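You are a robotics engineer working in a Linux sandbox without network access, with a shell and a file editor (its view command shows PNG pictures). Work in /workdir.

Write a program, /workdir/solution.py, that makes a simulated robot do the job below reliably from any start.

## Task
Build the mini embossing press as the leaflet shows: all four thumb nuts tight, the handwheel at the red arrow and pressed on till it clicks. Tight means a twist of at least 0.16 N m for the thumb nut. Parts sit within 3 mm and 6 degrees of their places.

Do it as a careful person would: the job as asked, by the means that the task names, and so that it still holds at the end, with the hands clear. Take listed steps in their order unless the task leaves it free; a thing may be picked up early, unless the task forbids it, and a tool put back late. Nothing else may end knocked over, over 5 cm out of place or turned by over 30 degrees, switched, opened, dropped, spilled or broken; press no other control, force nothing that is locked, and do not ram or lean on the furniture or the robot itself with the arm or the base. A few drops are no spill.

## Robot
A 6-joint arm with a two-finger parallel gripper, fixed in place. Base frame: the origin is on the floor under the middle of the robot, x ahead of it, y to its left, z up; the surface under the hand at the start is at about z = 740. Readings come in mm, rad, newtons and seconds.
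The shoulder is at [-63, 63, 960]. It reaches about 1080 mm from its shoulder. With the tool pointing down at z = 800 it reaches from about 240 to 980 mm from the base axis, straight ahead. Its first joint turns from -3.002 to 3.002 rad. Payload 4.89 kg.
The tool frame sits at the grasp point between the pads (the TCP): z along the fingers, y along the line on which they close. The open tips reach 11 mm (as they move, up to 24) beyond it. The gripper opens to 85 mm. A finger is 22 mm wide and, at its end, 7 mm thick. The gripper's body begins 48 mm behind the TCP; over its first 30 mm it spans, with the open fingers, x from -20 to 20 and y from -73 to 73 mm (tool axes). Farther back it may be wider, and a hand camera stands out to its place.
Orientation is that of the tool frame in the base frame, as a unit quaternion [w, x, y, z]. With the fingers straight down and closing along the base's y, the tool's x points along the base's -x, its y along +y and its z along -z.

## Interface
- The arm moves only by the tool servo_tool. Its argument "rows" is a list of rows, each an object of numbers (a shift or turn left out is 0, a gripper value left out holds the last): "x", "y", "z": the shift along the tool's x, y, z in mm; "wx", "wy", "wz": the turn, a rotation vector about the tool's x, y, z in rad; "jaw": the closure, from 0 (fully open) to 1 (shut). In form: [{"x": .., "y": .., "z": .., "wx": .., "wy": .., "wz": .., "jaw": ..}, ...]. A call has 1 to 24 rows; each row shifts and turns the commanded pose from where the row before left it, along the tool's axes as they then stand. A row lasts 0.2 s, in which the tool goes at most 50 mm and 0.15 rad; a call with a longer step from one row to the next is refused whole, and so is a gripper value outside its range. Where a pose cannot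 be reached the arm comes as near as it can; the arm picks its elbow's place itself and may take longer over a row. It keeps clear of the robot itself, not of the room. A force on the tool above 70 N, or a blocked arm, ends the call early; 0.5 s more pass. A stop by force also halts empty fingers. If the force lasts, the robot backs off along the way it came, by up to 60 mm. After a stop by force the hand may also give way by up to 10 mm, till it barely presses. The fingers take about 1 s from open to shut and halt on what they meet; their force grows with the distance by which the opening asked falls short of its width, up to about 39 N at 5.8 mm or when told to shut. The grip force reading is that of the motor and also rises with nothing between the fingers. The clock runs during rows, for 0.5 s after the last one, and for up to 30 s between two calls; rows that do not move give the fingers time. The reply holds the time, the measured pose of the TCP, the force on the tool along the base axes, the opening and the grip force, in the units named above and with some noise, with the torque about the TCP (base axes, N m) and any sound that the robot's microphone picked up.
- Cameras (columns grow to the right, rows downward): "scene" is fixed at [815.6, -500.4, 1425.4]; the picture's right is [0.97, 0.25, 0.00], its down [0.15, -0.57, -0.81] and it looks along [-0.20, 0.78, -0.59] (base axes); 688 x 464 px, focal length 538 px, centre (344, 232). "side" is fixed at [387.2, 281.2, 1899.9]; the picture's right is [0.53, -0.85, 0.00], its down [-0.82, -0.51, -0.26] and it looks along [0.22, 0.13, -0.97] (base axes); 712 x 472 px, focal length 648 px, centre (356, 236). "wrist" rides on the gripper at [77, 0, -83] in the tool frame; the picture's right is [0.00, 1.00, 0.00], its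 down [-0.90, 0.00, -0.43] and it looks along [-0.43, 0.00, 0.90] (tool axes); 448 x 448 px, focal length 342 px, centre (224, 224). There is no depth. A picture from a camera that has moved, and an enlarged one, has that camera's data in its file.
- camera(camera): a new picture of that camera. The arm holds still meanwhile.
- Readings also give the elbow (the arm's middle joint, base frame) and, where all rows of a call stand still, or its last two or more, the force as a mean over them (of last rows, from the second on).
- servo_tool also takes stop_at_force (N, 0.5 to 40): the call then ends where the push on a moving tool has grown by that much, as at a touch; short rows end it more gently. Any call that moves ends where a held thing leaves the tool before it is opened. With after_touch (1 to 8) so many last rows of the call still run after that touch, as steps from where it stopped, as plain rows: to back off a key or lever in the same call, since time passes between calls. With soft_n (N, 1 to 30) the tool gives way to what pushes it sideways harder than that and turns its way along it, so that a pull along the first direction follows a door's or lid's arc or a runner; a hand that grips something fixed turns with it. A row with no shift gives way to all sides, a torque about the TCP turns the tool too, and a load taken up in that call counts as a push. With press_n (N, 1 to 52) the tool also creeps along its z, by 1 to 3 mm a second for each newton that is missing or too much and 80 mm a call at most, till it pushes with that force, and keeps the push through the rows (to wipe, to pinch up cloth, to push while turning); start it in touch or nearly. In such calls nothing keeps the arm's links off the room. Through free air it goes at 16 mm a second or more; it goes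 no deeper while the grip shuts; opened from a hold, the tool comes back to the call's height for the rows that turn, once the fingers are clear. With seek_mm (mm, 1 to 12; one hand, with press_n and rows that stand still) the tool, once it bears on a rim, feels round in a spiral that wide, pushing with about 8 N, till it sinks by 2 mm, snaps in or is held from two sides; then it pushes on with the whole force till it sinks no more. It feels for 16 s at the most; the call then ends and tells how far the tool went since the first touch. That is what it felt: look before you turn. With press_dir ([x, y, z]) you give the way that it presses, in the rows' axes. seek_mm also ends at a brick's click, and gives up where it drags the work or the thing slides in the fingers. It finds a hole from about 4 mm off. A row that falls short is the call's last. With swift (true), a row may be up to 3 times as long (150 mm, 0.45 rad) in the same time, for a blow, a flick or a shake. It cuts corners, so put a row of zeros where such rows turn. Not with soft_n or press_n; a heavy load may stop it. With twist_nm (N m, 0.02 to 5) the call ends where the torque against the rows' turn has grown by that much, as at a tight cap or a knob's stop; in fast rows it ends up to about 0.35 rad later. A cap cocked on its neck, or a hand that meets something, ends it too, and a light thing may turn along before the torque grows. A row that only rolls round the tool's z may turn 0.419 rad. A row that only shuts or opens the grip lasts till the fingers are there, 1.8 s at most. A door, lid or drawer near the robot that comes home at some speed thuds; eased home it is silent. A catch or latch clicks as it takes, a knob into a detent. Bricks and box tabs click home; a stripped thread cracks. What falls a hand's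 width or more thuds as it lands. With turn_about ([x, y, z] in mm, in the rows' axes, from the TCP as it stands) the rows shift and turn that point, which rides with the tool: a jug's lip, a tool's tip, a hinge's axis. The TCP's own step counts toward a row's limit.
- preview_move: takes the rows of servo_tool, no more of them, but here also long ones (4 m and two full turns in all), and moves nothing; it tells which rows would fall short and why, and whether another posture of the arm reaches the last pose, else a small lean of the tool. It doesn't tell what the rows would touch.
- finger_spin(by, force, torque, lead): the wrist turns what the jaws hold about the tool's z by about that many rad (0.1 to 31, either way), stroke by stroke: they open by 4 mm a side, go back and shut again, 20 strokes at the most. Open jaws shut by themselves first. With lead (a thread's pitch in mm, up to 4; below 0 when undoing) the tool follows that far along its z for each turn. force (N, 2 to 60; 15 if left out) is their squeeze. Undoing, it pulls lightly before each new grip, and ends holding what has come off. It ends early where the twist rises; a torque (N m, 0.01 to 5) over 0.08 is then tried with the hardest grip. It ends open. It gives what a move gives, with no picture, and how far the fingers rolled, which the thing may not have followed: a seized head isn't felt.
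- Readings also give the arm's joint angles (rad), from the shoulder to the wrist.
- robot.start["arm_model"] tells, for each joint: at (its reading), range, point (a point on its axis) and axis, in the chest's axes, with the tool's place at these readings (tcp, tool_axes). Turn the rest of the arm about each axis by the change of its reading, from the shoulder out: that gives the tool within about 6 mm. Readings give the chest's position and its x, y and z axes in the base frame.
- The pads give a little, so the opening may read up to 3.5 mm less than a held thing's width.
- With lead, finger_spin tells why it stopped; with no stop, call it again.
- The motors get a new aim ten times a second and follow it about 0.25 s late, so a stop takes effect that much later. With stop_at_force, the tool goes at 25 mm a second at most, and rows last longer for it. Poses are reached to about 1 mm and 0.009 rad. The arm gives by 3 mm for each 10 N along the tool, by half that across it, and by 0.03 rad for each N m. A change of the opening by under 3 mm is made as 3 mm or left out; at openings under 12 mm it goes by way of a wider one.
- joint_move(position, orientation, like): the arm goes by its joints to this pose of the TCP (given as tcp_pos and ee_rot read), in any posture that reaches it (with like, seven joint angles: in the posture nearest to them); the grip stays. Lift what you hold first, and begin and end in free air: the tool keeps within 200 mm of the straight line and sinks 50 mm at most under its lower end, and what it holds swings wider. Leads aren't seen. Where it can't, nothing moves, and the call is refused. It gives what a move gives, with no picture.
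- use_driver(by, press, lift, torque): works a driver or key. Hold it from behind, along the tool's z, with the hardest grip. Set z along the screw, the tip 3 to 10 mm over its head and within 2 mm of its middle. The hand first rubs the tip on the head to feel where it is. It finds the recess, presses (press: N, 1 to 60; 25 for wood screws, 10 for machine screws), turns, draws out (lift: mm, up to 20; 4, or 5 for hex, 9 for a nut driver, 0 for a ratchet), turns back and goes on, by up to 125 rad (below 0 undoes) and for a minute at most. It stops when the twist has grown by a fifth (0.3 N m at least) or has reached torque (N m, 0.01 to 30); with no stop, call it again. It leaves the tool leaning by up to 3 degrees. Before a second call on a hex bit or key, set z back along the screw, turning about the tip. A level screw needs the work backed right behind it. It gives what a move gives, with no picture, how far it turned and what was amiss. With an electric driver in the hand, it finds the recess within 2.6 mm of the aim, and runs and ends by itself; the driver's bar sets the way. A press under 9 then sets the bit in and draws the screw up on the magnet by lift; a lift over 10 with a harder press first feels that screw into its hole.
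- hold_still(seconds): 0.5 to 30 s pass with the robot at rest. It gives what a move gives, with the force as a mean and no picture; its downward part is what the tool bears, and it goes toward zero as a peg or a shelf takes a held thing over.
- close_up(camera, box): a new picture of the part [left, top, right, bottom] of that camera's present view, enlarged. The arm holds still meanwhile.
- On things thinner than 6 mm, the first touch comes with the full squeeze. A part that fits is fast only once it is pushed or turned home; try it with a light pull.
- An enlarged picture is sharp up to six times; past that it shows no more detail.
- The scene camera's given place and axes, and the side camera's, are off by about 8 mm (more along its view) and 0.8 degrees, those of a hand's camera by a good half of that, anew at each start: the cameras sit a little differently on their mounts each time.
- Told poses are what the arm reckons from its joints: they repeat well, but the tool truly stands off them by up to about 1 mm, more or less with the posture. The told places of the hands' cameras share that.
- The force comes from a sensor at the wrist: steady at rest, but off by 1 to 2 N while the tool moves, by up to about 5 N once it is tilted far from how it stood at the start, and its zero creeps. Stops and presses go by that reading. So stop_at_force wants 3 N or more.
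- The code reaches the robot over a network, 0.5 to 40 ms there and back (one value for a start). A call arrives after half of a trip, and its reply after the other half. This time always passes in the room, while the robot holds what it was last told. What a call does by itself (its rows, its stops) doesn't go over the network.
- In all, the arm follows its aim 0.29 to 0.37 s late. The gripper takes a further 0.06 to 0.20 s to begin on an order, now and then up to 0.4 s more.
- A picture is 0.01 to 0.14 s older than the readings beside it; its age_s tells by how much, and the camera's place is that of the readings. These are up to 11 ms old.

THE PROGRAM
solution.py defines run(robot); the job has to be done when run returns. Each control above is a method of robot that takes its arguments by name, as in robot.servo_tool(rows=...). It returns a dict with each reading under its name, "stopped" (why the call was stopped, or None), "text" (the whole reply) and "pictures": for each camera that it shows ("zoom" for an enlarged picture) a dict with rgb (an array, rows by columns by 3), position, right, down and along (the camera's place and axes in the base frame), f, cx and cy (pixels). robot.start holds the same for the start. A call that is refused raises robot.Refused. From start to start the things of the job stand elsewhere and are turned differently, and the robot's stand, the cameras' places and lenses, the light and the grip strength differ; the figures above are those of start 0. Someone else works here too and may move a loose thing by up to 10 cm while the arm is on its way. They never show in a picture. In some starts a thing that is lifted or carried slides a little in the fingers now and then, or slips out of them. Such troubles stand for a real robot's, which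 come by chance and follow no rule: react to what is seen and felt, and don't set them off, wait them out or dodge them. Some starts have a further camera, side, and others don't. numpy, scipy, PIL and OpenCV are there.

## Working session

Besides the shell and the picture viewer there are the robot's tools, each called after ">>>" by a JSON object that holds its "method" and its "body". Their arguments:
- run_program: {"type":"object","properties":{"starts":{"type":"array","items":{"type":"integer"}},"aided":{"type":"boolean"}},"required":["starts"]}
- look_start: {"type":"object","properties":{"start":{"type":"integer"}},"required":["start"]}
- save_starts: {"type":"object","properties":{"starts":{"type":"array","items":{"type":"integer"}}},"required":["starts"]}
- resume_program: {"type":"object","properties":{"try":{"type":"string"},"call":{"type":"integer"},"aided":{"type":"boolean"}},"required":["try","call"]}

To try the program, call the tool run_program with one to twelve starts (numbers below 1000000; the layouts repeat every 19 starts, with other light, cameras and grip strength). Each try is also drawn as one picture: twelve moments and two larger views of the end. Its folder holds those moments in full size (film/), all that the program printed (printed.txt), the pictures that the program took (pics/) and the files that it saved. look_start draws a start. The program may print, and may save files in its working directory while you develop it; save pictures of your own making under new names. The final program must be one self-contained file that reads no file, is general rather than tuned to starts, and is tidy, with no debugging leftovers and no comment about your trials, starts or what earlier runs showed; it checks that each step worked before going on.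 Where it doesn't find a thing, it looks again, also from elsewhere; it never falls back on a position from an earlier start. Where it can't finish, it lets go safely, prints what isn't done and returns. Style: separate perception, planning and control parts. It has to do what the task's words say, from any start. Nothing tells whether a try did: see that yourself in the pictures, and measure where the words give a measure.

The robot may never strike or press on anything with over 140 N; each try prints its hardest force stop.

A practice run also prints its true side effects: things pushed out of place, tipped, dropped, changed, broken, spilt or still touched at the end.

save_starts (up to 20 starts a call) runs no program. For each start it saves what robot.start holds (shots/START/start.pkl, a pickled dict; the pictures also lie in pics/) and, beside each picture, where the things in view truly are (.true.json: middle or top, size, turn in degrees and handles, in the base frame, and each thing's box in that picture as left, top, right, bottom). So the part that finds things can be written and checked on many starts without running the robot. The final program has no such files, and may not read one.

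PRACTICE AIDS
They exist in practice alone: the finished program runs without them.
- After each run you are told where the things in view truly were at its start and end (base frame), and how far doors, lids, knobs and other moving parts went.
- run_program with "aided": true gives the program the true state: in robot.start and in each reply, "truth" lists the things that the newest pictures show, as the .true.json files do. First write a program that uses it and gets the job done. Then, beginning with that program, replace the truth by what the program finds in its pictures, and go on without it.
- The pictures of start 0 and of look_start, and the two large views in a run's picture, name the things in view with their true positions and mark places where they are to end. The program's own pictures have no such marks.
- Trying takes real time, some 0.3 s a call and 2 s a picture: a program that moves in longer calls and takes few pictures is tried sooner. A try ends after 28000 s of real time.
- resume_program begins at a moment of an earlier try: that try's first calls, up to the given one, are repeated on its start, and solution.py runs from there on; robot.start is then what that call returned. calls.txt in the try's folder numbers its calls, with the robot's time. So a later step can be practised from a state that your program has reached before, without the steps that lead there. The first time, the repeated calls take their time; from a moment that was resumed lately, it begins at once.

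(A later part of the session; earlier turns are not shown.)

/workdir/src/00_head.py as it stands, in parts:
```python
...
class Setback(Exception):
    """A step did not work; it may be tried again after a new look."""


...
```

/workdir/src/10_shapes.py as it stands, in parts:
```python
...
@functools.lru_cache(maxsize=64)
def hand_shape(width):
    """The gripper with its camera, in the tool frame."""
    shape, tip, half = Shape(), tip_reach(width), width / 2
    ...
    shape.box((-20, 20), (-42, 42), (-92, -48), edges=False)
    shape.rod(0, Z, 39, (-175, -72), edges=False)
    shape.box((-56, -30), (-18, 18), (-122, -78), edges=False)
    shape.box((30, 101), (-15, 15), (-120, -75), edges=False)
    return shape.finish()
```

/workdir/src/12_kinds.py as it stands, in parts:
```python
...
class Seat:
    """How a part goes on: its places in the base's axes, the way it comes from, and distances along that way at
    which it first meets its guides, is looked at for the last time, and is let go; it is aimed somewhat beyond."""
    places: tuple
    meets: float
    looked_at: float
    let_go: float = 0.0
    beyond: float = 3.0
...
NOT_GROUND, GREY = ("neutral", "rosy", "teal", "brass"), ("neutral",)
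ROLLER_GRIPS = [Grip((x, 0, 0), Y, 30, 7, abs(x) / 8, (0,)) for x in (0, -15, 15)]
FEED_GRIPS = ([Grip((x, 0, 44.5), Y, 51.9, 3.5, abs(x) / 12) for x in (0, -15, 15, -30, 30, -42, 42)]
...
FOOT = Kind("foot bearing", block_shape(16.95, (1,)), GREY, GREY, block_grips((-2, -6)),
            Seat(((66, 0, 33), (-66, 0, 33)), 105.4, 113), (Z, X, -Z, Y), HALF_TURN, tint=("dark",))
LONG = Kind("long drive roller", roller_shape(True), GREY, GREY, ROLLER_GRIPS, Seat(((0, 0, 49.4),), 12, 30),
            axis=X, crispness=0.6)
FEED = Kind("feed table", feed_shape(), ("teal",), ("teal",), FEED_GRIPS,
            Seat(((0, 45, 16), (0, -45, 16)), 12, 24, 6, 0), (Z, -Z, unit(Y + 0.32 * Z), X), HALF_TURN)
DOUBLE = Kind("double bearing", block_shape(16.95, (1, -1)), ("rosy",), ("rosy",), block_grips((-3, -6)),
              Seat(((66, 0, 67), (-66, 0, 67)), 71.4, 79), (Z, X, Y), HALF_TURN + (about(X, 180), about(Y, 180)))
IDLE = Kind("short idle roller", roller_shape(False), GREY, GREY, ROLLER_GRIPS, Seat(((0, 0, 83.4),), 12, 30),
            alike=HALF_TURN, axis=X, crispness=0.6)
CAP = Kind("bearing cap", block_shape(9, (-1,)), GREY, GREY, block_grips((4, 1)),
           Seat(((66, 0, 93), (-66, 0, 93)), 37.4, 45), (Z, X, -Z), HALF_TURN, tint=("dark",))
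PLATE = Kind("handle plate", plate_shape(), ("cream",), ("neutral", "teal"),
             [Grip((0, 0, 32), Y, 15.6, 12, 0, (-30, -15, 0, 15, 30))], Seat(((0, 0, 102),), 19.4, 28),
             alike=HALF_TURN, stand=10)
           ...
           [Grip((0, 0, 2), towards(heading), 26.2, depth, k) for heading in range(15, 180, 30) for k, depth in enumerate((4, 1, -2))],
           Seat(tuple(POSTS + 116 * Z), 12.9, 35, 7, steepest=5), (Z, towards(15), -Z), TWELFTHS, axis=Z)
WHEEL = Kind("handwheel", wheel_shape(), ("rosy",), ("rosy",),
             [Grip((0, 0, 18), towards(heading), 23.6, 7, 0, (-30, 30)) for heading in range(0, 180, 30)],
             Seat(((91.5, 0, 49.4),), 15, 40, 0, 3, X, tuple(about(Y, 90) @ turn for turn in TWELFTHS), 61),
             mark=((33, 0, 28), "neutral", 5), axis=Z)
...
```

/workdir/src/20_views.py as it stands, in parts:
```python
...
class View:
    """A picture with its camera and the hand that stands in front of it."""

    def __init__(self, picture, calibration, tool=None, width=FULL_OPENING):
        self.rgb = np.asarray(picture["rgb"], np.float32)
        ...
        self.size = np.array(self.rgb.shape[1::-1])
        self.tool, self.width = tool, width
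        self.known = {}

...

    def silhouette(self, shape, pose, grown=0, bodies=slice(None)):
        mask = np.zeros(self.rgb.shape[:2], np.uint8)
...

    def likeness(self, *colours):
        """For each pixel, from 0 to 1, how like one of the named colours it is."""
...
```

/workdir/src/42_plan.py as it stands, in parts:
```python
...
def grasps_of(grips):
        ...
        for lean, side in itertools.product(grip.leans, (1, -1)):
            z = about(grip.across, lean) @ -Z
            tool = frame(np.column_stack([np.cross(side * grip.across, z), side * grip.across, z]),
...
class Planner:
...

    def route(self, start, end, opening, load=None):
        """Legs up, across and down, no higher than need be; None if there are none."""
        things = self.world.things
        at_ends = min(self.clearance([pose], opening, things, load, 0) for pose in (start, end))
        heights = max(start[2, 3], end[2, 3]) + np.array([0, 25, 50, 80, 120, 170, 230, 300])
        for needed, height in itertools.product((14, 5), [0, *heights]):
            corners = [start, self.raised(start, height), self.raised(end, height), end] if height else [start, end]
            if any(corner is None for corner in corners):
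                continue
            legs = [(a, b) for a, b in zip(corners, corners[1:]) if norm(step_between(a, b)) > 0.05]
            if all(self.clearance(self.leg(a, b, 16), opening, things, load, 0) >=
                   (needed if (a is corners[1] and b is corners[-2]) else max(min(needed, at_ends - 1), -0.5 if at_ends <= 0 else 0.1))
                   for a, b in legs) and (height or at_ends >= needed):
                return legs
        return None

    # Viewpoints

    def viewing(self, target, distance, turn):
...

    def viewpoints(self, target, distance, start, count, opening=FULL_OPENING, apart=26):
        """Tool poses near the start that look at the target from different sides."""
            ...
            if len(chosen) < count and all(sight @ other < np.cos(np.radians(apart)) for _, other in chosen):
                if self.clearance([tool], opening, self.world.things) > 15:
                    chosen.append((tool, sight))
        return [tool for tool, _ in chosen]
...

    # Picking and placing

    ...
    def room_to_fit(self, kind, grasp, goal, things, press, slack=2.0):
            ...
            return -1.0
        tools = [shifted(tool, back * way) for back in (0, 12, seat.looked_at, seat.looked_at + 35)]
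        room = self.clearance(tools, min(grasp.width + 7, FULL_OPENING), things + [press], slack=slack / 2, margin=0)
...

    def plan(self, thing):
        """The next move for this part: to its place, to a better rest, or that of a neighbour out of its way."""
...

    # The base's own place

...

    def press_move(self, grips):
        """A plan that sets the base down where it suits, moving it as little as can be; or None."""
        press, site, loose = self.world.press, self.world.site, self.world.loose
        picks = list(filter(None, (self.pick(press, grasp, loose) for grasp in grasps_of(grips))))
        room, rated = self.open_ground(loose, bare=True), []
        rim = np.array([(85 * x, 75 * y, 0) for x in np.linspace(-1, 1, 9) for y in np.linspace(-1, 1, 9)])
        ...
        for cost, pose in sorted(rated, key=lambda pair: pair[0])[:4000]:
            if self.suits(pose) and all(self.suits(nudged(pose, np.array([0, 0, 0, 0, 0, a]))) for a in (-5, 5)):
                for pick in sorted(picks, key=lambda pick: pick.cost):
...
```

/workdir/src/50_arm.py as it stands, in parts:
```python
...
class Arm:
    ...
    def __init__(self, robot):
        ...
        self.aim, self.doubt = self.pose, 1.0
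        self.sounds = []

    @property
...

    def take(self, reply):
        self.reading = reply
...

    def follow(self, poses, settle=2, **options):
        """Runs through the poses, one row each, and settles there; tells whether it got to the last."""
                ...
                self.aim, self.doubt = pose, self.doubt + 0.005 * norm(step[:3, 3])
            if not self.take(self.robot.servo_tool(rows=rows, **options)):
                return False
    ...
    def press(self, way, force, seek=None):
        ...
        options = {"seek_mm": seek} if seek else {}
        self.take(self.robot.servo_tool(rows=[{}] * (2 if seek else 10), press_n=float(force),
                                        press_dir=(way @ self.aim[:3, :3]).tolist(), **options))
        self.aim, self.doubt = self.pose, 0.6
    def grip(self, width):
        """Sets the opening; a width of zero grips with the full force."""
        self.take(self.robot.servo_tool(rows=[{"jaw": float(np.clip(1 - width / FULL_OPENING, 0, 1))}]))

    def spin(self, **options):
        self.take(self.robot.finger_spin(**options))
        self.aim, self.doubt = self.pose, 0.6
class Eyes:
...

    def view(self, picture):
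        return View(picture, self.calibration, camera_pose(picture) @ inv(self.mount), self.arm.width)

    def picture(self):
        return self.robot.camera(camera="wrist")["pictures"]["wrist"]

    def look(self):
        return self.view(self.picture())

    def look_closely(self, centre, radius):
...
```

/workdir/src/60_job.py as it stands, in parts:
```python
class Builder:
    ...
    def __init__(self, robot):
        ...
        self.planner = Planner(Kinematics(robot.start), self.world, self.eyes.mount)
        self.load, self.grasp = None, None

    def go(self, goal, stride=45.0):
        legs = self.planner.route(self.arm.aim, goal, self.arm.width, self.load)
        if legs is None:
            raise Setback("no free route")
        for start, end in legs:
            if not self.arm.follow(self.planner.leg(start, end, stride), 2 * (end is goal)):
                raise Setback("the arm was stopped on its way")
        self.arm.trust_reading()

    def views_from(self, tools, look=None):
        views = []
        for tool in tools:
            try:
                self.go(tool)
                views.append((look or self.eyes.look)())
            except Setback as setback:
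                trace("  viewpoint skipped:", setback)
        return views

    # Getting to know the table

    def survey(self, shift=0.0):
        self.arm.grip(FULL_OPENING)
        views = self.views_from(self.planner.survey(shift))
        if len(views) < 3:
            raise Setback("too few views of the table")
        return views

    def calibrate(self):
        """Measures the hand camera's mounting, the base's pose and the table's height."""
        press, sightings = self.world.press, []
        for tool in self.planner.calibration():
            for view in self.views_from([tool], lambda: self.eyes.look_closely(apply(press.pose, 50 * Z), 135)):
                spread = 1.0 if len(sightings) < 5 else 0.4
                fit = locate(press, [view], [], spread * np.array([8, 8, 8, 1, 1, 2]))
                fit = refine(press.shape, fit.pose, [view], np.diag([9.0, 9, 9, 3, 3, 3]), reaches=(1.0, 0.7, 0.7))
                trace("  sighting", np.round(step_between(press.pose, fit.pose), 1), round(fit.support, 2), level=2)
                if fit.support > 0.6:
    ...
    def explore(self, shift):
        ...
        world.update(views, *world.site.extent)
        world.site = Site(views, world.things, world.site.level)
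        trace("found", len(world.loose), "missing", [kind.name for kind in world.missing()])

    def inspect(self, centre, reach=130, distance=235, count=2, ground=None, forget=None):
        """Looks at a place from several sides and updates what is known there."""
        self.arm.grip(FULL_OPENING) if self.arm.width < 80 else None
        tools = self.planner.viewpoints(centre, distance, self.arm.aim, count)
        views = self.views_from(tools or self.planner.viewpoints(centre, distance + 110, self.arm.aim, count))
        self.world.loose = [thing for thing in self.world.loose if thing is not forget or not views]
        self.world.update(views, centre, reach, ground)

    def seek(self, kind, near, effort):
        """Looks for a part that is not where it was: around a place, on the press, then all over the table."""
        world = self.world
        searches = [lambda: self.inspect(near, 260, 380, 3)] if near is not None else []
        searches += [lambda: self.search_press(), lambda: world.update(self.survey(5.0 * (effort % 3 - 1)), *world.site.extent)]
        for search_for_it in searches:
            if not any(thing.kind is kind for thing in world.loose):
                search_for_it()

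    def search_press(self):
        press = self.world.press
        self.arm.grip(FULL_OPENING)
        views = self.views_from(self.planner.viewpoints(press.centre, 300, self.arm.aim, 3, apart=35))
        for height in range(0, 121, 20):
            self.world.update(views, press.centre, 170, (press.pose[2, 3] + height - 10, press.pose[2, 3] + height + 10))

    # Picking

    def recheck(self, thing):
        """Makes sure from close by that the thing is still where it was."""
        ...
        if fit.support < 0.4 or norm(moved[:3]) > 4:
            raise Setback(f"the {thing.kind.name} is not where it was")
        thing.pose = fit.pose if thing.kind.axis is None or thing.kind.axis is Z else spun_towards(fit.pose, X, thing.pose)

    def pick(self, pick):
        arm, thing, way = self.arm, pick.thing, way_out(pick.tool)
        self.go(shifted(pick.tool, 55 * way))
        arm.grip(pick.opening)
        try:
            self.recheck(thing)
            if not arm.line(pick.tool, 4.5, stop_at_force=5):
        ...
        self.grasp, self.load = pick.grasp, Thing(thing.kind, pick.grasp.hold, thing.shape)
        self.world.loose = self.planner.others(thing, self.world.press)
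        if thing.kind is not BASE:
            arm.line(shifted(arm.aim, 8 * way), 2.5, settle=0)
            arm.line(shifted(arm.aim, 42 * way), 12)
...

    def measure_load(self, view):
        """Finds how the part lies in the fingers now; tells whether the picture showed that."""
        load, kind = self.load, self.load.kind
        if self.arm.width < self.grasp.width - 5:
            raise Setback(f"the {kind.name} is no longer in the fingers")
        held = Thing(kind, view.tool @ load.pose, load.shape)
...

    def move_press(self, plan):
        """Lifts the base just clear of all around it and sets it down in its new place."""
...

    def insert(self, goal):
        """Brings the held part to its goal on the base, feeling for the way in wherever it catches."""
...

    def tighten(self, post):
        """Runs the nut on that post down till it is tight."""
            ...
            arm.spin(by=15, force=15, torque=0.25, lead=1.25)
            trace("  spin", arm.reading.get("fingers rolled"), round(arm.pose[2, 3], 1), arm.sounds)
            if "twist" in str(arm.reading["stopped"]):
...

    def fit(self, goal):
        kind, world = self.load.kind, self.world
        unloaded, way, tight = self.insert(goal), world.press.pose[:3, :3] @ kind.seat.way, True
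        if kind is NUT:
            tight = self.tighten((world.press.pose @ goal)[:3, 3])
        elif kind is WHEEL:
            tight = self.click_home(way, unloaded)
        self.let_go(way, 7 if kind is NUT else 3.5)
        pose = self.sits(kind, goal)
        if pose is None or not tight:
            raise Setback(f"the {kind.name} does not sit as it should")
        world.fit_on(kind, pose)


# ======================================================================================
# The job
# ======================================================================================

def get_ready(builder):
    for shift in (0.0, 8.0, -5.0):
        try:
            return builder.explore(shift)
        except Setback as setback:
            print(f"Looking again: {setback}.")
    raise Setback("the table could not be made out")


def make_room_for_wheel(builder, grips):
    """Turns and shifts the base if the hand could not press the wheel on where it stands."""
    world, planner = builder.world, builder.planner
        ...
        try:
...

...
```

```bash
cd /workdir; python - <<'E'
from ed import *
sub('12','''ROLLER_GRIPS = [Grip((x, 0, 0), Y, 30, 7, abs(x) / 8, (0,)) for x in (0, -15, 15)]''','''ROLLS = tuple(about(X, angle) for angle in (0, -12, 12))
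ROLLER_GRIPS = [Grip((x, 0, 0), roll @ Y, 30, depth, abs(x) / 8, (0,)) for x in (0, -15, 15) for roll, depth in zip(ROLLS, (7, 5, 5))]''')
sub('12','Seat(((0, 0, 49.4),), 12, 30),','Seat(((0, 0, 49.4),), 12, 30, turns=ROLLS),')
sub('12','''Seat(((0, 0, 83.4),), 12, 30),
            alike''','''
            Seat(((0, 0, 83.4),), 12, 30, turns=tuple(turn @ roll for turn in HALF_TURN for roll in ROLLS)),
            alike''')
sub('12','ROLLER_GRIPS, \n','ROLLER_GRIPS,\n')
sub('42','z = about(grip.across, lean) @ -Z','z = about(grip.across, lean) @ unit(grip.across[2] * grip.across - Z)')
between('42','    def plan(self, thing):','    # The base\'s own place','''    def clearing(self, thing, picks):
        """A plan that takes a neighbour of the part, or of the press, out of the hand's way; or None."""
        press, neighbours = self.world.press, self.others(thing, self.world.press)
        for point in (thing.centre, press.centre):
            for other in sorted(neighbours, key=lambda other: norm(other.centre - point))[:3]:
                rest = self.others(thing, other, press)
                freed = self.picks(thing, rest + [press])
                plan = (freed and not picks or self.direct(freed, rest)) and self.indirect(self.picks(other), point)
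                if plan:
                    return plan
        crowd = [other for other in neighbours if norm(other.centre - thing.centre) < thing.shape.radius + other.shape.radius + 30]
        return next(filter(None, (self.indirect(self.picks(other), thing.centre) for other in crowd if not picks)), None)

    def plan(self, thing):
        """The next move for this part: to its place, to a better rest, a neighbour's, or else onto open ground."""
        picks = self.picks(thing)
        return (self.direct(picks, self.others(thing, self.world.press)) or self.indirect(picks)
                or self.clearing(thing, picks) or self.indirect(picks, thing.centre))

''')
sub('42','''    def press_move(self, grips):
        """A plan that sets the base down where it suits, moving it as little as can be; or None."""
        press, site, loose = self.world.press, self.world.site, self.world.loose
        picks = list(filter(None, (self.pick(press, grasp, loose) for grasp in grasps_of(grips))))
''','''    def suits_well(self, pose):
        return all(self.suits(nudged(pose, np.array([0, 0, 0, 0, 0, angle]))) for angle in (0, -5, 5))

    def press_picks(self):
        """The ways to lift the press: by a socket while that is free, by the handle once the nuts are on."""
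        grips = BASE.grips if self.free_places(NUT) else [HANDLE_GRIP]
        return list(filter(None, (self.pick(self.world.press, grasp, self.world.loose) for grasp in grasps_of(grips))))

    def press_move(self):
        """A plan that sets the base down where it suits, moving it as little as can be; or None."""
        press, site, loose, picks = self.world.press, self.world.site, self.world.loose, self.press_picks()
''')
sub('42','if self.suits(pose) and all(self.suits(nudged(pose, np.array([0, 0, 0, 0, 0, a]))) for a in (-5, 5)):','if self.suits_well(pose):')
E
sed -i 's/p.suits(w.press.pose)/p.suits_well(w.press.pose)/; s/press_move(BASE.grips)/press_move()/' t18.py
(python t21.py p 022_start0 022_start1 022_start10 022_start5 > /tmp/a.txt 2>&1 &  python t21.py p 022_start6 022_start7 022_start8 022_start9  > /tmp/b.txt 2>&1; wait); cat /tmp/a.txt /tmp/b.txt
```

```text
022_start0 base(0,0,150) 2s foot foot long12/0 feed feed25/25 doub >doubE44/45 doub shor12/0 bearE6/0 bearE handa thum thum thum6/0 thum hand30/60 | 27s
022_start1 base(0,0,-50) 0s foot foot long12/0 feed >feed19/30 feed doub10/15 doub shor12/0 bearE bearE16/0 handa thum26/0 thum thum6/0 thum4/0 hand30/60 | 26s
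022_start10 foot6/0 foot11/0 long12/0 feed feed5/5 doub doub7/0 shor12/0 bearE >bear >bearE45/45 >bearE45/45 bearE handa thum thum thum thum13/0 hand30/60 | 31s
022_start5 base(0,0,-130) 2s foot foot long12/0 feed feed doub >doubE >doubE45/45 doub shor12/0 bearE >bearE45/45 bearE handa thum thum thum thum hand30/60 | 31s
022_start6 base(0,0,-70) 0s foot foot long12/0 feed feed15/15 doub8/0 doub shor12/0 bearE bearE handa thum thum thum thum hand30/60 | 24s
022_start7 base(-36,-12,-170) 3s foot foot long12/0 feed >feed21/25 feed doub doub shor12/0 bearE bearE9/0 handa thum thum thum thum hand30/60 | 34s
022_start8 base(0,0,-110) 1s foot foot long12/0 feed feed25/25 doub6/0 doub shor12/0 bearE15/0 bearE7/0 handa thum thum thum thum hand30/60 | 24s
022_start9 base(-84,-48,-80) 1s footE31/30 foot long12/0 feed >feed35/45 feed doub doub30/30 shor12/0 bearE bearE handa thum thum thum thum7/0 hand30/60 | 27s
```

```bash
cd /workdir; python - <<'E'
from ed import *
sub('00','''    """A step did not work; it may be tried again after a new look."""
''','''    """A step did not work; it may be tried again after a new look, first of all around the place."""

    def __init__(self, text, place=None):
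        super().__init__(text)
        self.place = place
''')
between('12','    """How a part goes on:','    let_go: float','''    """How a part goes on: its places in the base's axes, the way it comes from, and distances along that way at
    which it first meets its guides, is looked at first and last, and is let go; it is aimed somewhat beyond."""
    places: tuple
    meets: float
    looks: tuple
''')
for a,b in (('105.4, 113)','105.4, (148, 113))'),('49.4),), 12, 30,','49.4),), 12, (100, 30),'),('12, 24, 6, 0)','12, (120, 24), 6, 0)'),('71.4, 79)','71.4, (114, 79))'),
            ('83.4),), 12, 30,','83.4),), 12, (67, 30),'),('37.4, 45)','37.4, (80, 45))'),('19.4, 28)','19.4, (63, 28))'),('12.9, 35, 7','12.9, (70, 35), 7'),('15, 40, 0, 3, X','15, (75, 40), 0, 3, X')): sub('12',a,b)
sub('42','for back in (0, 12, seat.looked_at, seat.looked_at + 35)]','for back in (0, 12, *seat.looks)]')
between('42','    def route(self','    # Viewpoints','''    def route(self, start, end, opening, load=None):
        """One straight leg, or legs up, across and down that go no higher than need be; None if there are none."""
        def room(*poses):
            return self.clearance(poses, opening, self.world.things, load, 0)

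        at_start, at_end = room(start), room(end)
        heights = max(start[2, 3], end[2, 3]) + np.array([0, 25, 50, 80, 120, 170, 230, 300])
        for needed in (14, 5) if at_end > 0 else ():
            if room(start, *self.leg(start, end, 16)) >= needed:
                return [(start, end)]
            for top, over in ((self.raised(start, height), self.raised(end, height)) for height in heights):
                if (top is not None and over is not None and room(top, *self.leg(top, over, 16)) >= needed
                        and (at_start <= 0 or room(*self.leg(start, top, 16)) >= min(needed, at_start / 2))
                        and room(*self.leg(over, end, 16)) >= min(needed, at_end / 2)):
                    return [leg for leg in ((start, top), (top, over), (over, end)) if norm(step_between(*leg)) > 0.05]
        return None

''')
sub('42','count, opening=FULL_OPENING, apart=26):','count, opening, load, apart=26):')
sub('42','''                if self.clearance([tool], opening, self.world.things) > 15:
                    chosen''','''                if self.clearance([tool], opening, self.world.things, load) > 15:
                    chosen''')

sub('20','''"""A picture with its camera and the hand that stands in front of it."""

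    def __init__(self, picture, calibration, tool=None, width=FULL_OPENING):''','''"""A picture with its camera, and the hand and its load that stand in front of it."""

    def __init__(self, picture, calibration, tool=None, width=FULL_OPENING, load=None):''')
sub('20','''        self.tool, self.width = tool, width
        self.known = {}''','''        self.tool, self.known = tool, {}
        self.hand = Shape.joined(hand_shape(round(width, 1)), slice(-3), load) if tool is not None else None''')
between('20','    def silhouette(self','    def likeness','''    def silhouette(self, shape, pose, grown=0):
        mask = np.zeros(self.rgb.shape[:2], np.uint8)
        for corners in shape.corners:
            pixels = np.clip(self.project(apply(pose, corners)), -9000, 9000)
            cv2.fillConvexPoly(mask, cv2.convexHull(np.round(pixels).astype(np.int32)), 1)
        return cv2.dilate(mask, np.ones((2 * int(grown) + 1,) * 2, np.uint8))

    @functools.cached_property
    def clear(self):
        """1 where the hand does not block the view."""
        if self.tool is None:
            return np.ones(self.rgb.shape[:2], np.float32)
        return 1 - self.silhouette(self.hand, self.tool, 4).astype(np.float32)

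    def hand_bodies(self):
        return [] if self.tool is None else self.hand.solid.moved(self.tool, 0.8)

''')
sub('20','''        self.hand = Shape.joined(hand_shape(round(width, 1)), slice(-3), load) if tool is not None else None''','''        self.hand = hand_shape(round(width, 1), whole=False)
        if load:
            self.hand = self.hand.carrying(load.shape, load.pose)''')
sub('10','''def hand_shape(width):
    """The gripper with its camera, in the tool frame."""''','''def hand_shape(width, whole=True):
    """The gripper in the tool frame: the whole of it with its camera, or as much as that camera sees."""''')
sub('10','''    shape.rod(0, Z, 39, (-175, -72), edges=False)
    shape.box((-56, -30), (-18, 18), (-122, -78), edges=False)
    shape.box((30, 101), (-15, 15), (-120, -75), edges=False)
''','''    if whole:
        shape.rod(0, Z, 39, (-175, -72), edges=False)
        shape.box((-56, -30), (-18, 18), (-122, -78), edges=False)
        shape.box((30, 101), (-15, 15), (-120, -75), edges=False)
''')

between('50','    def take(self, reply):','    def follow(','''    def order(self, control, **arguments):
        """Calls one of the robot's controls; tells whether that ran to its end."""
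        try:
            self.reading = reply = control(**arguments)
        except self.robot.Refused as refusal:
            self.aim = self.pose
            raise Setback(f"a move was refused ({refusal})") from refusal
        self.clicked |= any(line.startswith("heard") and ("snap" in line or "click" in line) for line in reply["text"].splitlines())
        trace(*[line for line in reply["text"].splitlines() if line.startswith("heard")], level=1 if "heard" in reply["text"] else 9)
        if reply["stopped"] or "out of reach" in reply["text"]:
            trace("   stop:", reply["stopped"] or "reach", np.round(self.pose[:3, 3], 1), np.round(self.force, 1), self.width)
            self.aim, self.doubt = self.pose, 0.6
            if "left the tool" in str(reply["stopped"]):
                raise Setback("the part slipped out of the fingers")
            return False
        return True

''')
sub('50','        self.sounds = []\n','        self.clicked = False\n')
sub('50','self.take(self.robot.servo_tool(rows=rows, **options))','self.order(self.robot.servo_tool, rows=rows, **options)')
sub('50','''self.take(self.robot.servo_tool(rows=[{}] * (2 if seek else 10), press_n=float(force),
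                                        press_dir=(way @ self.aim[:3, :3]).tolist(), **options))''','''self.order(self.robot.servo_tool, rows=[{}] * (2 if seek else 10), press_n=float(force),
                   press_dir=(way @ self.aim[:3, :3]).tolist(), **options)''')
sub('50','self.take(self.robot.servo_tool(rows=[{"jaw": float(np.clip(1 - width / FULL_OPENING, 0, 1))}]))','self.order(self.robot.servo_tool, rows=[{"jaw": float(np.clip(1 - width / FULL_OPENING, 0, 1))}])')
sub('50','self.take(self.robot.finger_spin(**options))','self.order(self.robot.finger_spin, **options)')
sub('50','''    def view(self, picture):
        return View(picture, self.calibration, camera_pose(picture) @ inv(self.mount), self.arm.width)

    def picture(self):
        return self.robot.camera(camera="wrist")["pictures"]["wrist"]

    def look(self):
        return self.view(self.picture())
''','''    def view(self, picture, load=None):
        return View(picture, self.calibration, camera_pose(picture) @ inv(self.mount), self.arm.width, load)

    def look(self, past=None):
        """A new view, if need be past a part in the fingers."""
        return self.view(self.robot.camera(camera="wrist")["pictures"]["wrist"], past)
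''')

between('60','    def go(self','    # Getting to know','''    def go(self, goal, stride=45.0):
        legs = self.planner.route(self.arm.aim, goal, self.arm.width, self.load)
        if legs is None:
            raise Setback("there is no free route")
        for leg in legs:
            if not self.arm.follow(self.planner.leg(*leg, stride), 2 * (leg is legs[-1])):
                raise Setback("the arm was stopped on its way")
        self.arm.trust_reading()

    def open_hand(self):
        if self.load is None and self.arm.width < FULL_OPENING - 3:
            self.arm.grip(FULL_OPENING)

    def views_from(self, tools, look=None):
        """The views from those of the poses that the arm gets to."""
        views = []
        self.open_hand()
        for tool in tools:
            try:
                self.go(tool)
            except Setback as setback:
                trace("  viewpoint skipped:", setback)
                if self.load and not self.holds():
                    raise
            else:
                views.append(look() if look else self.eyes.look(self.load))
        return views

    def views_of(self, centre, distance, count, apart=26):
        opening = self.arm.width if self.load else FULL_OPENING
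        for farther in (0, 110, -50):
            tools = self.planner.viewpoints(centre, distance + farther, self.arm.aim, count, opening, self.load, apart)
            if tools:
                return self.views_from(tools)
        return []

''')
sub('60','''        self.arm.grip(FULL_OPENING)
        views = self.views_from(self.planner.survey(shift))''','''        views = self.views_from(self.planner.survey(shift))''')
sub('60','''        world.site = Site(views, world.things, world.site.level)
''','''        if world.missing():
            views += self.survey(shift + 8)
            world.update(views, *world.site.extent)
        world.site = Site(views, world.things, world.site.level)
''')
between('60','    def inspect(self','    # Picking','''    def inspect(self, centre, reach=130, distance=235, count=2, ground=None, forget=None):
        """Looks at a place from several sides and updates what is known there."""
        views = self.views_of(centre, distance, count)
        self.world.loose = [thing for thing in self.world.loose if thing is not forget or not views]
        self.world.update(views, centre, reach, ground)

    def search_press(self):
        """Looks for parts that lie on the press."""
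        press, level = self.world.press, self.world.site.level
        views = self.views_of(press.centre, 300, 3, apart=35)
        for height in range(0, 121, 20):
            if self.world.missing():
                self.world.update(views, press.centre, 170, (level + height - 10, level + height + 10))

    def seek(self, place):
        """Looks for missing parts: around the place, on the press, then all over the table."""
        world = self.world
        self.searches += 1
        if world.missing() and place is not None:
            self.inspect(place, 260, 380, 3)
        if world.missing():
            self.search_press()
        if world.missing():
            world.update(self.survey(5.0 * (self.searches % 3 - 1)), *world.site.extent)
        trace("sought; missing", [kind.name for kind in world.missing()])

''')
sub('60','self.load, self.grasp = None, None\n','self.load, self.grasp, self.searches = None, None, 0\n')
sub('60','''raise Setback(f"the {thing.kind.name} is not where it was")
        thing.pose''','''self.world.loose = self.planner.others(thing, self.world.press)
            raise Setback(f"the {thing.kind.name} is not where it was", thing.centre)
        thing.pose''')
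sub('60','''        self.go(shifted(pick.tool, 55 * way))
        arm.grip(pick.opening)
''','''        arm.grip(pick.opening)
        self.go(shifted(pick.tool, 55 * way))
''')
sub('60','''    def measure_load(self, view):''','''    def holds(self):
        return self.load is not None and self.arm.width > self.grasp.width - 5

    def measure_load(self, view):''')
sub('60','if self.arm.width < self.grasp.width - 5:\n','if not self.holds():\n')
sub('60','''    def move_press(self, plan):''','''    def set_aside(self):
        """Puts the held part on open ground, as nearly upright as its place in the fingers allows."""
        planner, things = self.planner, self.world.things
        self.measure_load(self.eyes.look())
        held, grasp = Thing(self.load.kind, self.arm.pose @ self.load.pose), Grasp(self.load.pose, self.grasp.width)
        spots = planner.spots(held.shape, held.centre, things)[:25]
        for _, up in planner.ups_of(held)[1]:
            pose = planner.putting_down(held, grasp, up, spots, things, 0)
            if pose is not None:
                return self.put_down(pose)
        raise Setback(f"there is no place to put the {held.kind.name} down")

    def move_press(self, plan):''')
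between('60','    def insert(self','    def tighten','''    def approach(self, goal, way):
        """Brings the held part in line with its goal, short of touching; returns the tool's pose at the goal."""
        arm, (first, last) = self.arm, self.load.kind.seat.looks
        self.go(shifted(self.world.press.pose @ goal @ inv(self.load.pose), first * way), 32)
        tool = self.align(goal, (0.6, 3, 8))
        arm.line(shifted(tool, first * way), 7, settle=0)
        for _ in range(3):
            if not arm.line(shifted(tool, last * way), 4.5, stop_at_force=8):
                arm.line(shifted(arm.aim, 25 * way), 5)
                raise Setback("something is in the way on the press")
            arm.trust_reading()
            before, tool = tool, self.align(goal, (0.3, 3))
            if norm(step_between(before, tool)) < 1.5:
                break
        return tool

    def insert(self, tool, way, unloaded):
        """Slides the held part home, feeling for the way in wherever it catches."""
        arm, seat = self.arm, self.load.kind.seat
        for seek in (2, 2, 3, 4, None):
            self.slide(tool, way, seat)
            distance = (arm.pose[:3, 3] - tool[:3, 3]) @ way
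            trace("  slide short", round(distance - seat.let_go, 1), "force", np.round(arm.force, 1), "off", np.round(step_between(tool, arm.pose), 1))
            if distance < seat.let_go + 2.5:
                return
            if seek:
                arm.press(-way, np.clip(unloaded + 6, 2, 12), seek)
                tool = shifted(arm.aim, (tool[:3, 3] - arm.aim[:3, 3]) @ way * way)
        arm.line(shifted(arm.aim, (seat.looks[0] - distance) * way), 3)
        raise Setback(f"the {self.load.kind.name} does not go on")

    def click_home(self, way, unloaded):
        """Presses the wheel on till it clicks, with less force than would push the press away."""
        for force in (8, 12, 15):
            if not self.arm.clicked:
                self.arm.press(-way, unloaded + force)
                trace("  press", force, np.round(self.arm.pose[:3, 3], 1), np.round(self.arm.force, 1), self.arm.clicked)
        return self.arm.clicked

''')
sub('60',', round(arm.pose[2, 3], 1), arm.sounds)',', round(arm.pose[2, 3], 1))')
sub('60','''                self.arm.grip(FULL_OPENING)
                views = self.views_from(self.planner.viewpoints(part.centre, 220, self.arm.aim, 2))''','''                views = self.views_of(part.centre, 220, 2) or views''')
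between('60','    def fit(self, goal):',None,'''    def fit(self, goal):
        arm, world, kind = self.arm, self.world, self.load.kind
        way = world.press.pose[:3, :3] @ kind.seat.way
        tool = self.approach(goal, way)
        unloaded, arm.clicked, fast = arm.force @ way, False, True
        self.insert(tool, way, unloaded)
        if kind is NUT:
            fast = self.tighten((world.press.pose @ goal)[:3, 3])
        elif kind is WHEEL:
            fast = self.click_home(way, unloaded)
        self.let_go(way, 7 if kind is NUT else 3.5)
        pose = self.sits(kind, goal)
        if pose is None or not fast:
            raise Setback(f"the {kind.name} does not sit as it should")
        world.fit_on(kind, pose)

    def withdraw(self):
        """Raises the hand well clear of everything."""
        top = self.planner.raised(self.arm.aim, self.world.site.level + 260)
        if top is not None:
            self.go(top, 30)


# ======================================================================================
# The job
# ======================================================================================

def get_ready(builder):
    for shift in (0.0, 8.0, -5.0):
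        try:
            return builder.explore(shift)
        except Setback as setback:
            print(f"Looking again: {setback}.")
    raise Setback("the table could not be made out")


def shift_press(builder):
    """Turns and shifts the base to where the hand can do all the work on it."""
    builder.inspect(builder.world.press.centre, 220, 330)
    plan = builder.planner.press_move()
    if plan is None:
        raise Setback("there is no better place for the base")
    trace("moving the base by", np.round(step_between(builder.world.press.pose, plan.goal)))
    builder.move_press(plan)
    builder.inspect(builder.world.press.centre, 220, 330)


def look_again(builder, thing):
    """The thing as it is seen from close by."""
    world, centre = builder.world, thing.centre
    lowest = apply(thing.pose, thing.shape.hull)[:, 2].min()
    builder.inspect(centre, forget=thing, ground=(world.ground[0], max(world.ground[1], lowest)))
    near = [other for other in world.loose if other.kind is thing.kind and norm(other.centre - centre) < 40]
    if not near:
        raise Setback(f"the {thing.kind.name} is not where it was", centre)
    return min(near, key=lambda other: norm(other.centre - centre))


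def advance(builder, kind, setbacks):
    """Makes one move towards fitting a part of this kind."""
    world, planner = builder.world, builder.planner
    candidates = sorted((thing for thing in world.loose if thing.kind is kind), key=lambda thing: norm(thing.centre - world.press.centre))
    if not candidates:
        raise Setback(f"no {kind.name} is in sight")
    thing = look_again(builder, candidates[setbacks // 3 % len(candidates)])
    plan = planner.plan(thing)
    if plan and plan.pick.thing is not thing:
        plan = planner.indirect(planner.picks(look_again(builder, plan.pick.thing)), thing.centre)
    if plan is None:
        raise Setback(f"there is no way to take the {kind.name}")
    trace(plan.pick.thing.kind.name, np.round(thing.centre), np.round(thing.pose[2, :3], 2), "tilt", round(tilt_of(plan.pick.tool)), "w", plan.pick.grasp.width, round(plan.pick.opening), "cost", round(plan.cost, 1), "fit" if plan.fitted else "put", np.round(plan.goal[:3, 3]))
    builder.pick(plan.pick)
    if plan.fitted:
        builder.fit(plan.goal)
    else:
        builder.put_down(plan.goal)


def recover(builder, setback):
    """Frees the hand and finds whatever has gone astray."""
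    world = builder.world
    if builder.holds():
        builder.inspect(world.press.centre, 240, 380, 3)
        builder.set_aside()
    else:
        dropped, builder.load = builder.load, None
        builder.seek(np.r_[builder.arm.pose[:2, 3], world.site.level] if dropped else setback.place)


def persist(builder, done, step, tries):
    """Repeats a step, recovering from its setbacks, till it is done or the tries are used up."""
    setbacks, pending = 0, None
    for _ in range(tries):
        if done():
            break
        try:
            if pending:
                recover(builder, pending)
            pending = None
            step(setbacks)
        except Setback as setback:
            print(f"Setback: {setback}.")
            setbacks, pending = setbacks + 1, setback
    return done()


def build(builder):
    world, planner = builder.world, builder.planner
    get_ready(builder)
    for kind in ORDER:
        suits = planner.suits if world.fitted else planner.suits_well
        persist(builder, lambda: suits(world.press.pose) or not planner.press_picks(), lambda _: shift_press(builder), 4)
        if not persist(builder, lambda: not planner.free_places(kind), lambda setbacks: advance(builder, kind, setbacks), 20):
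            raise Setback(f"the {kind.name} could not be fitted")
        trace("==", kind.name, "done at", builder.arm.reading["clock"])


def leave(builder):
    """Ends with empty fingers and the hand clear of everything."""
    for action in (builder.set_aside, builder.withdraw) if builder.holds() else (builder.withdraw,):
        try:
            action()
        except Setback as setback:
            print(f"On leaving: {setback}.")


def run(robot):
    builder = Builder(robot)
    try:
        build(builder)
        print("The press is built.")
    except Setback as setback:
        fitted = [thing.kind for thing in builder.world.fitted]
        print(f"Stopped: {setback}. Not done:",
              ", ".join(f"{len(kind.seat.places) - fitted.count(kind)} x {kind.name}" for kind in ORDER if builder.planner.free_places(kind)))
    if builder.world.site:
        leave(builder)
''')
E
sed -i 's/here,2)/here,2,85,None)/; s/(t.kind.seat.looked_at+35)/t.kind.seat.looks[0]/' t18.py
grep -n "looked_at\|\.sounds\|\.take(\|view\.width\|\.fingers" src/*.py; python build.py; python t21.py p 022_start9
```

```text
src/22_fit.py:84:        hits = maps.ravel().take((row * maps.shape[1] + column) * self.TURNS + turn % self.TURNS)
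2220 lines
022_start9 base(-84,-48,-80) 1s footE31/30 foot long12/0 feed >feed35/45 feed doub doub30/30 shor12/0 bearE bearE handa thum thum thum thum7/0 hand30/60 | 26s
```

>>> {"method": "run_program", "body": {"starts": [22,23]}}

```text
start 22: the program ran to its end; ended at 1624 s after 1015 calls; force stops 0; side effects: none; picture: runs/024_start22/film.png
truly, at the start (base frame, mm): press base middle [571.0, 442.0, 801.0], turned 27.0 degrees; foot bearing middle [397.0, 486.0, 765.0], turned 147.0 degrees; foot bearing middle [505.0, 594.0, 757.0], turned -130.0 degrees; double bearing middle [242.0, 370.0, 749.0], turned -118.0 degrees; double bearing middle [412.0, 670.0, 762.0], turned 125.0 degrees; bearing cap middle [323.0, 484.0, 757.0], turned -31.0 degrees; bearing cap middle [322.0, 636.0, 757.0], turned -151.0 degrees; long drive roller middle [620.0, 41.0, 763.0], turned 45.0 degrees; short idle roller middle [650.0, 92.0, 763.0], turned 45.0 degrees; feed table middle [736.0, 265.0, 779.0], turned -45.0 degrees; feed table middle [1001.0, 309.0, 771.0], turned -119.0 degrees; handle plate middle [673.0, 173.0, 776.0], turned -45.0 degrees; thumb nut middle [158.0, 494.0, 755.0], turned 34.0 degrees; thumb nut middle [246.0, 560.0, 755.0], turned -159.0 degrees; thumb nut middle [277.0, 617.0, 755.0], turned -135.0 degrees; thumb nut middle [347.0, 695.0, 755.0], turned 82.0 degrees
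truly, at the end (base frame, mm): press base middle [570.0, 444.0, 801.0], turned -43.0 degrees; foot bearing middle [522.0, 489.0, 773.0], turned 137.0 degrees; foot bearing middle [618.0, 399.0, 773.0], turned -43.0 degrees; double bearing middle [523.0, 489.0, 807.0], turned 137.0 degrees; double bearing middle [619.0, 398.0, 807.0], turned 137.0 degrees; bearing cap middle [619.0, 399.0, 833.0], turned 137.0 degrees; bearing cap middle [522.0, 490.0, 833.0], turned 137.0 degrees; long drive roller middle [581.0, 434.0, 789.0], turned -133.0 degrees; short idle roller middle [571.0, 443.0, 823.0], turned 47.0 degrees; feed table middle [601.0, 476.0, 787.0], turned 136.0 degrees; feed table middle [539.0, 411.0, 787.0], turned -43.0 degrees; handle plate middle [571.0, 444.0, 860.0], turned 136.0 degrees; thumb nut middle [158.0, 494.0, 755.0], turned 34.0 degrees; thumb nut middle [246.0, 560.0, 755.0], turned -159.0 degrees; thumb nut middle [277.0, 617.0, 755.0], turned -135.0 degrees; thumb nut middle [347.0, 695.0, 755.0], turned 82.0 degrees
the fingers.
Setback: the part slipped out of the fingers.
Setback: the handle plate does not sit as it should.
Setback: no handle plate is in sight.
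Setback: no handle plate is in sight.
Setback: no handle plate is in sight.
Setback: no handle plate is in sight.
Setback: no handle plate is in sight.
Setback: no handle plate is in sight.
Setback: no handle plate is in sight.
Setback: no handle plate is in sight.
Setback: no handle plate is in sight.
Setback: no handle plate is in sight.
Setback: no handle plate is in sight.
Setback: no handle plate is in sight.
Setback: no handle plate is in sight.
Setback: no handle plate is in sight.
Setback: no handle plate is in sight.
Setback: no handle plate is in sight.
Setback: no handle plate is in sight.
Setback: no handle plate is in sight.
Stopped: the handle plate could not be fitted. Not done: 1 x handle plate, 4 x thumb nut, 1 x handwheel
real s 1094 cpu 255 calls 1015 pictures 421

start 23: the program ran to its end; ended at 1622 s after 541 calls; force stops 0; side effects: none; picture: runs/024_start23/film.png
truly, at the start (base frame, mm): press base middle [499.0, 425.0, 801.0], turned -44.0 degrees; foot bearing middle [261.0, 436.0, 765.0], turned -107.0 degrees; foot bearing middle [414.0, 589.0, 765.0], turned 14.0 degrees; double bearing middle [246.0, 556.0, 765.0], turned -93.0 degrees; double bearing middle [470.0, 673.0, 757.0], turned 138.0 degrees; bearing cap middle [159.0, 483.0, 756.0], turned 115.0 degrees; bearing cap middle [303.0, 646.0, 757.0], turned -43.0 degrees; long drive roller middle [572.0, 71.0, 763.0], turned 44.0 degrees; short idle roller middle [602.0, 121.0, 763.0], turned 44.0 degrees; feed table middle [665.0, 328.0, 779.0], turned 101.0 degrees; feed table middle [965.0, 316.0, 771.0], turned 83.0 degrees; handle plate middle [628.0, 201.0, 776.0], turned -46.0 degrees; thumb nut middle [128.0, 528.0, 755.0], turned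 161.0 degrees; thumb nut middle [192.0, 613.0, 755.0], turned -133.0 degrees; thumb nut middle [236.0, 660.0, 755.0], turned -133.0 degrees; thumb nut middle [300.0, 724.0, 755.0], turned -159.0 degrees
truly, at the end (base frame, mm): press base middle [474.0, 423.0, 801.0], turned -44.0 degrees; foot bearing middle [521.0, 377.0, 773.0], turned -44.0 degrees; foot bearing middle [426.0, 469.0, 773.0], turned 136.0 degrees; double bearing middle [521.0, 377.0, 807.0], turned -44.0 degrees; double bearing middle [426.0, 470.0, 807.0], turned 136.0 degrees; bearing cap middle [426.0, 470.0, 833.0], turned -44.0 degrees; bearing cap middle [522.0, 377.0, 833.0], turned 134.0 degrees; long drive roller middle [484.0, 414.0, 789.0], turned -134.0 degrees; short idle roller middle [474.0, 423.0, 823.0], turned 46.0 degrees; feed table middle [506.0, 455.0, 787.0], turned -44.0 degrees; feed table middle [443.0, 391.0, 787.0], turned 136.0 degrees; handle plate middle [474.0, 423.0, 860.0], turned 136.0 degrees; thumb nut middle [502.0, 358.0, 856.0], turned 85.0 degrees; thumb nut middle [408.0, 450.0, 856.0], turned 55.0 degrees; thumb nut middle [540.0, 396.0, 856.0], turned -123.0 degrees; thumb nut middle [446.0, 488.0, 856.0], turned -48.0 degrees
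The press is built.
real s 1384 cpu 81 calls 541 pictures 164
```

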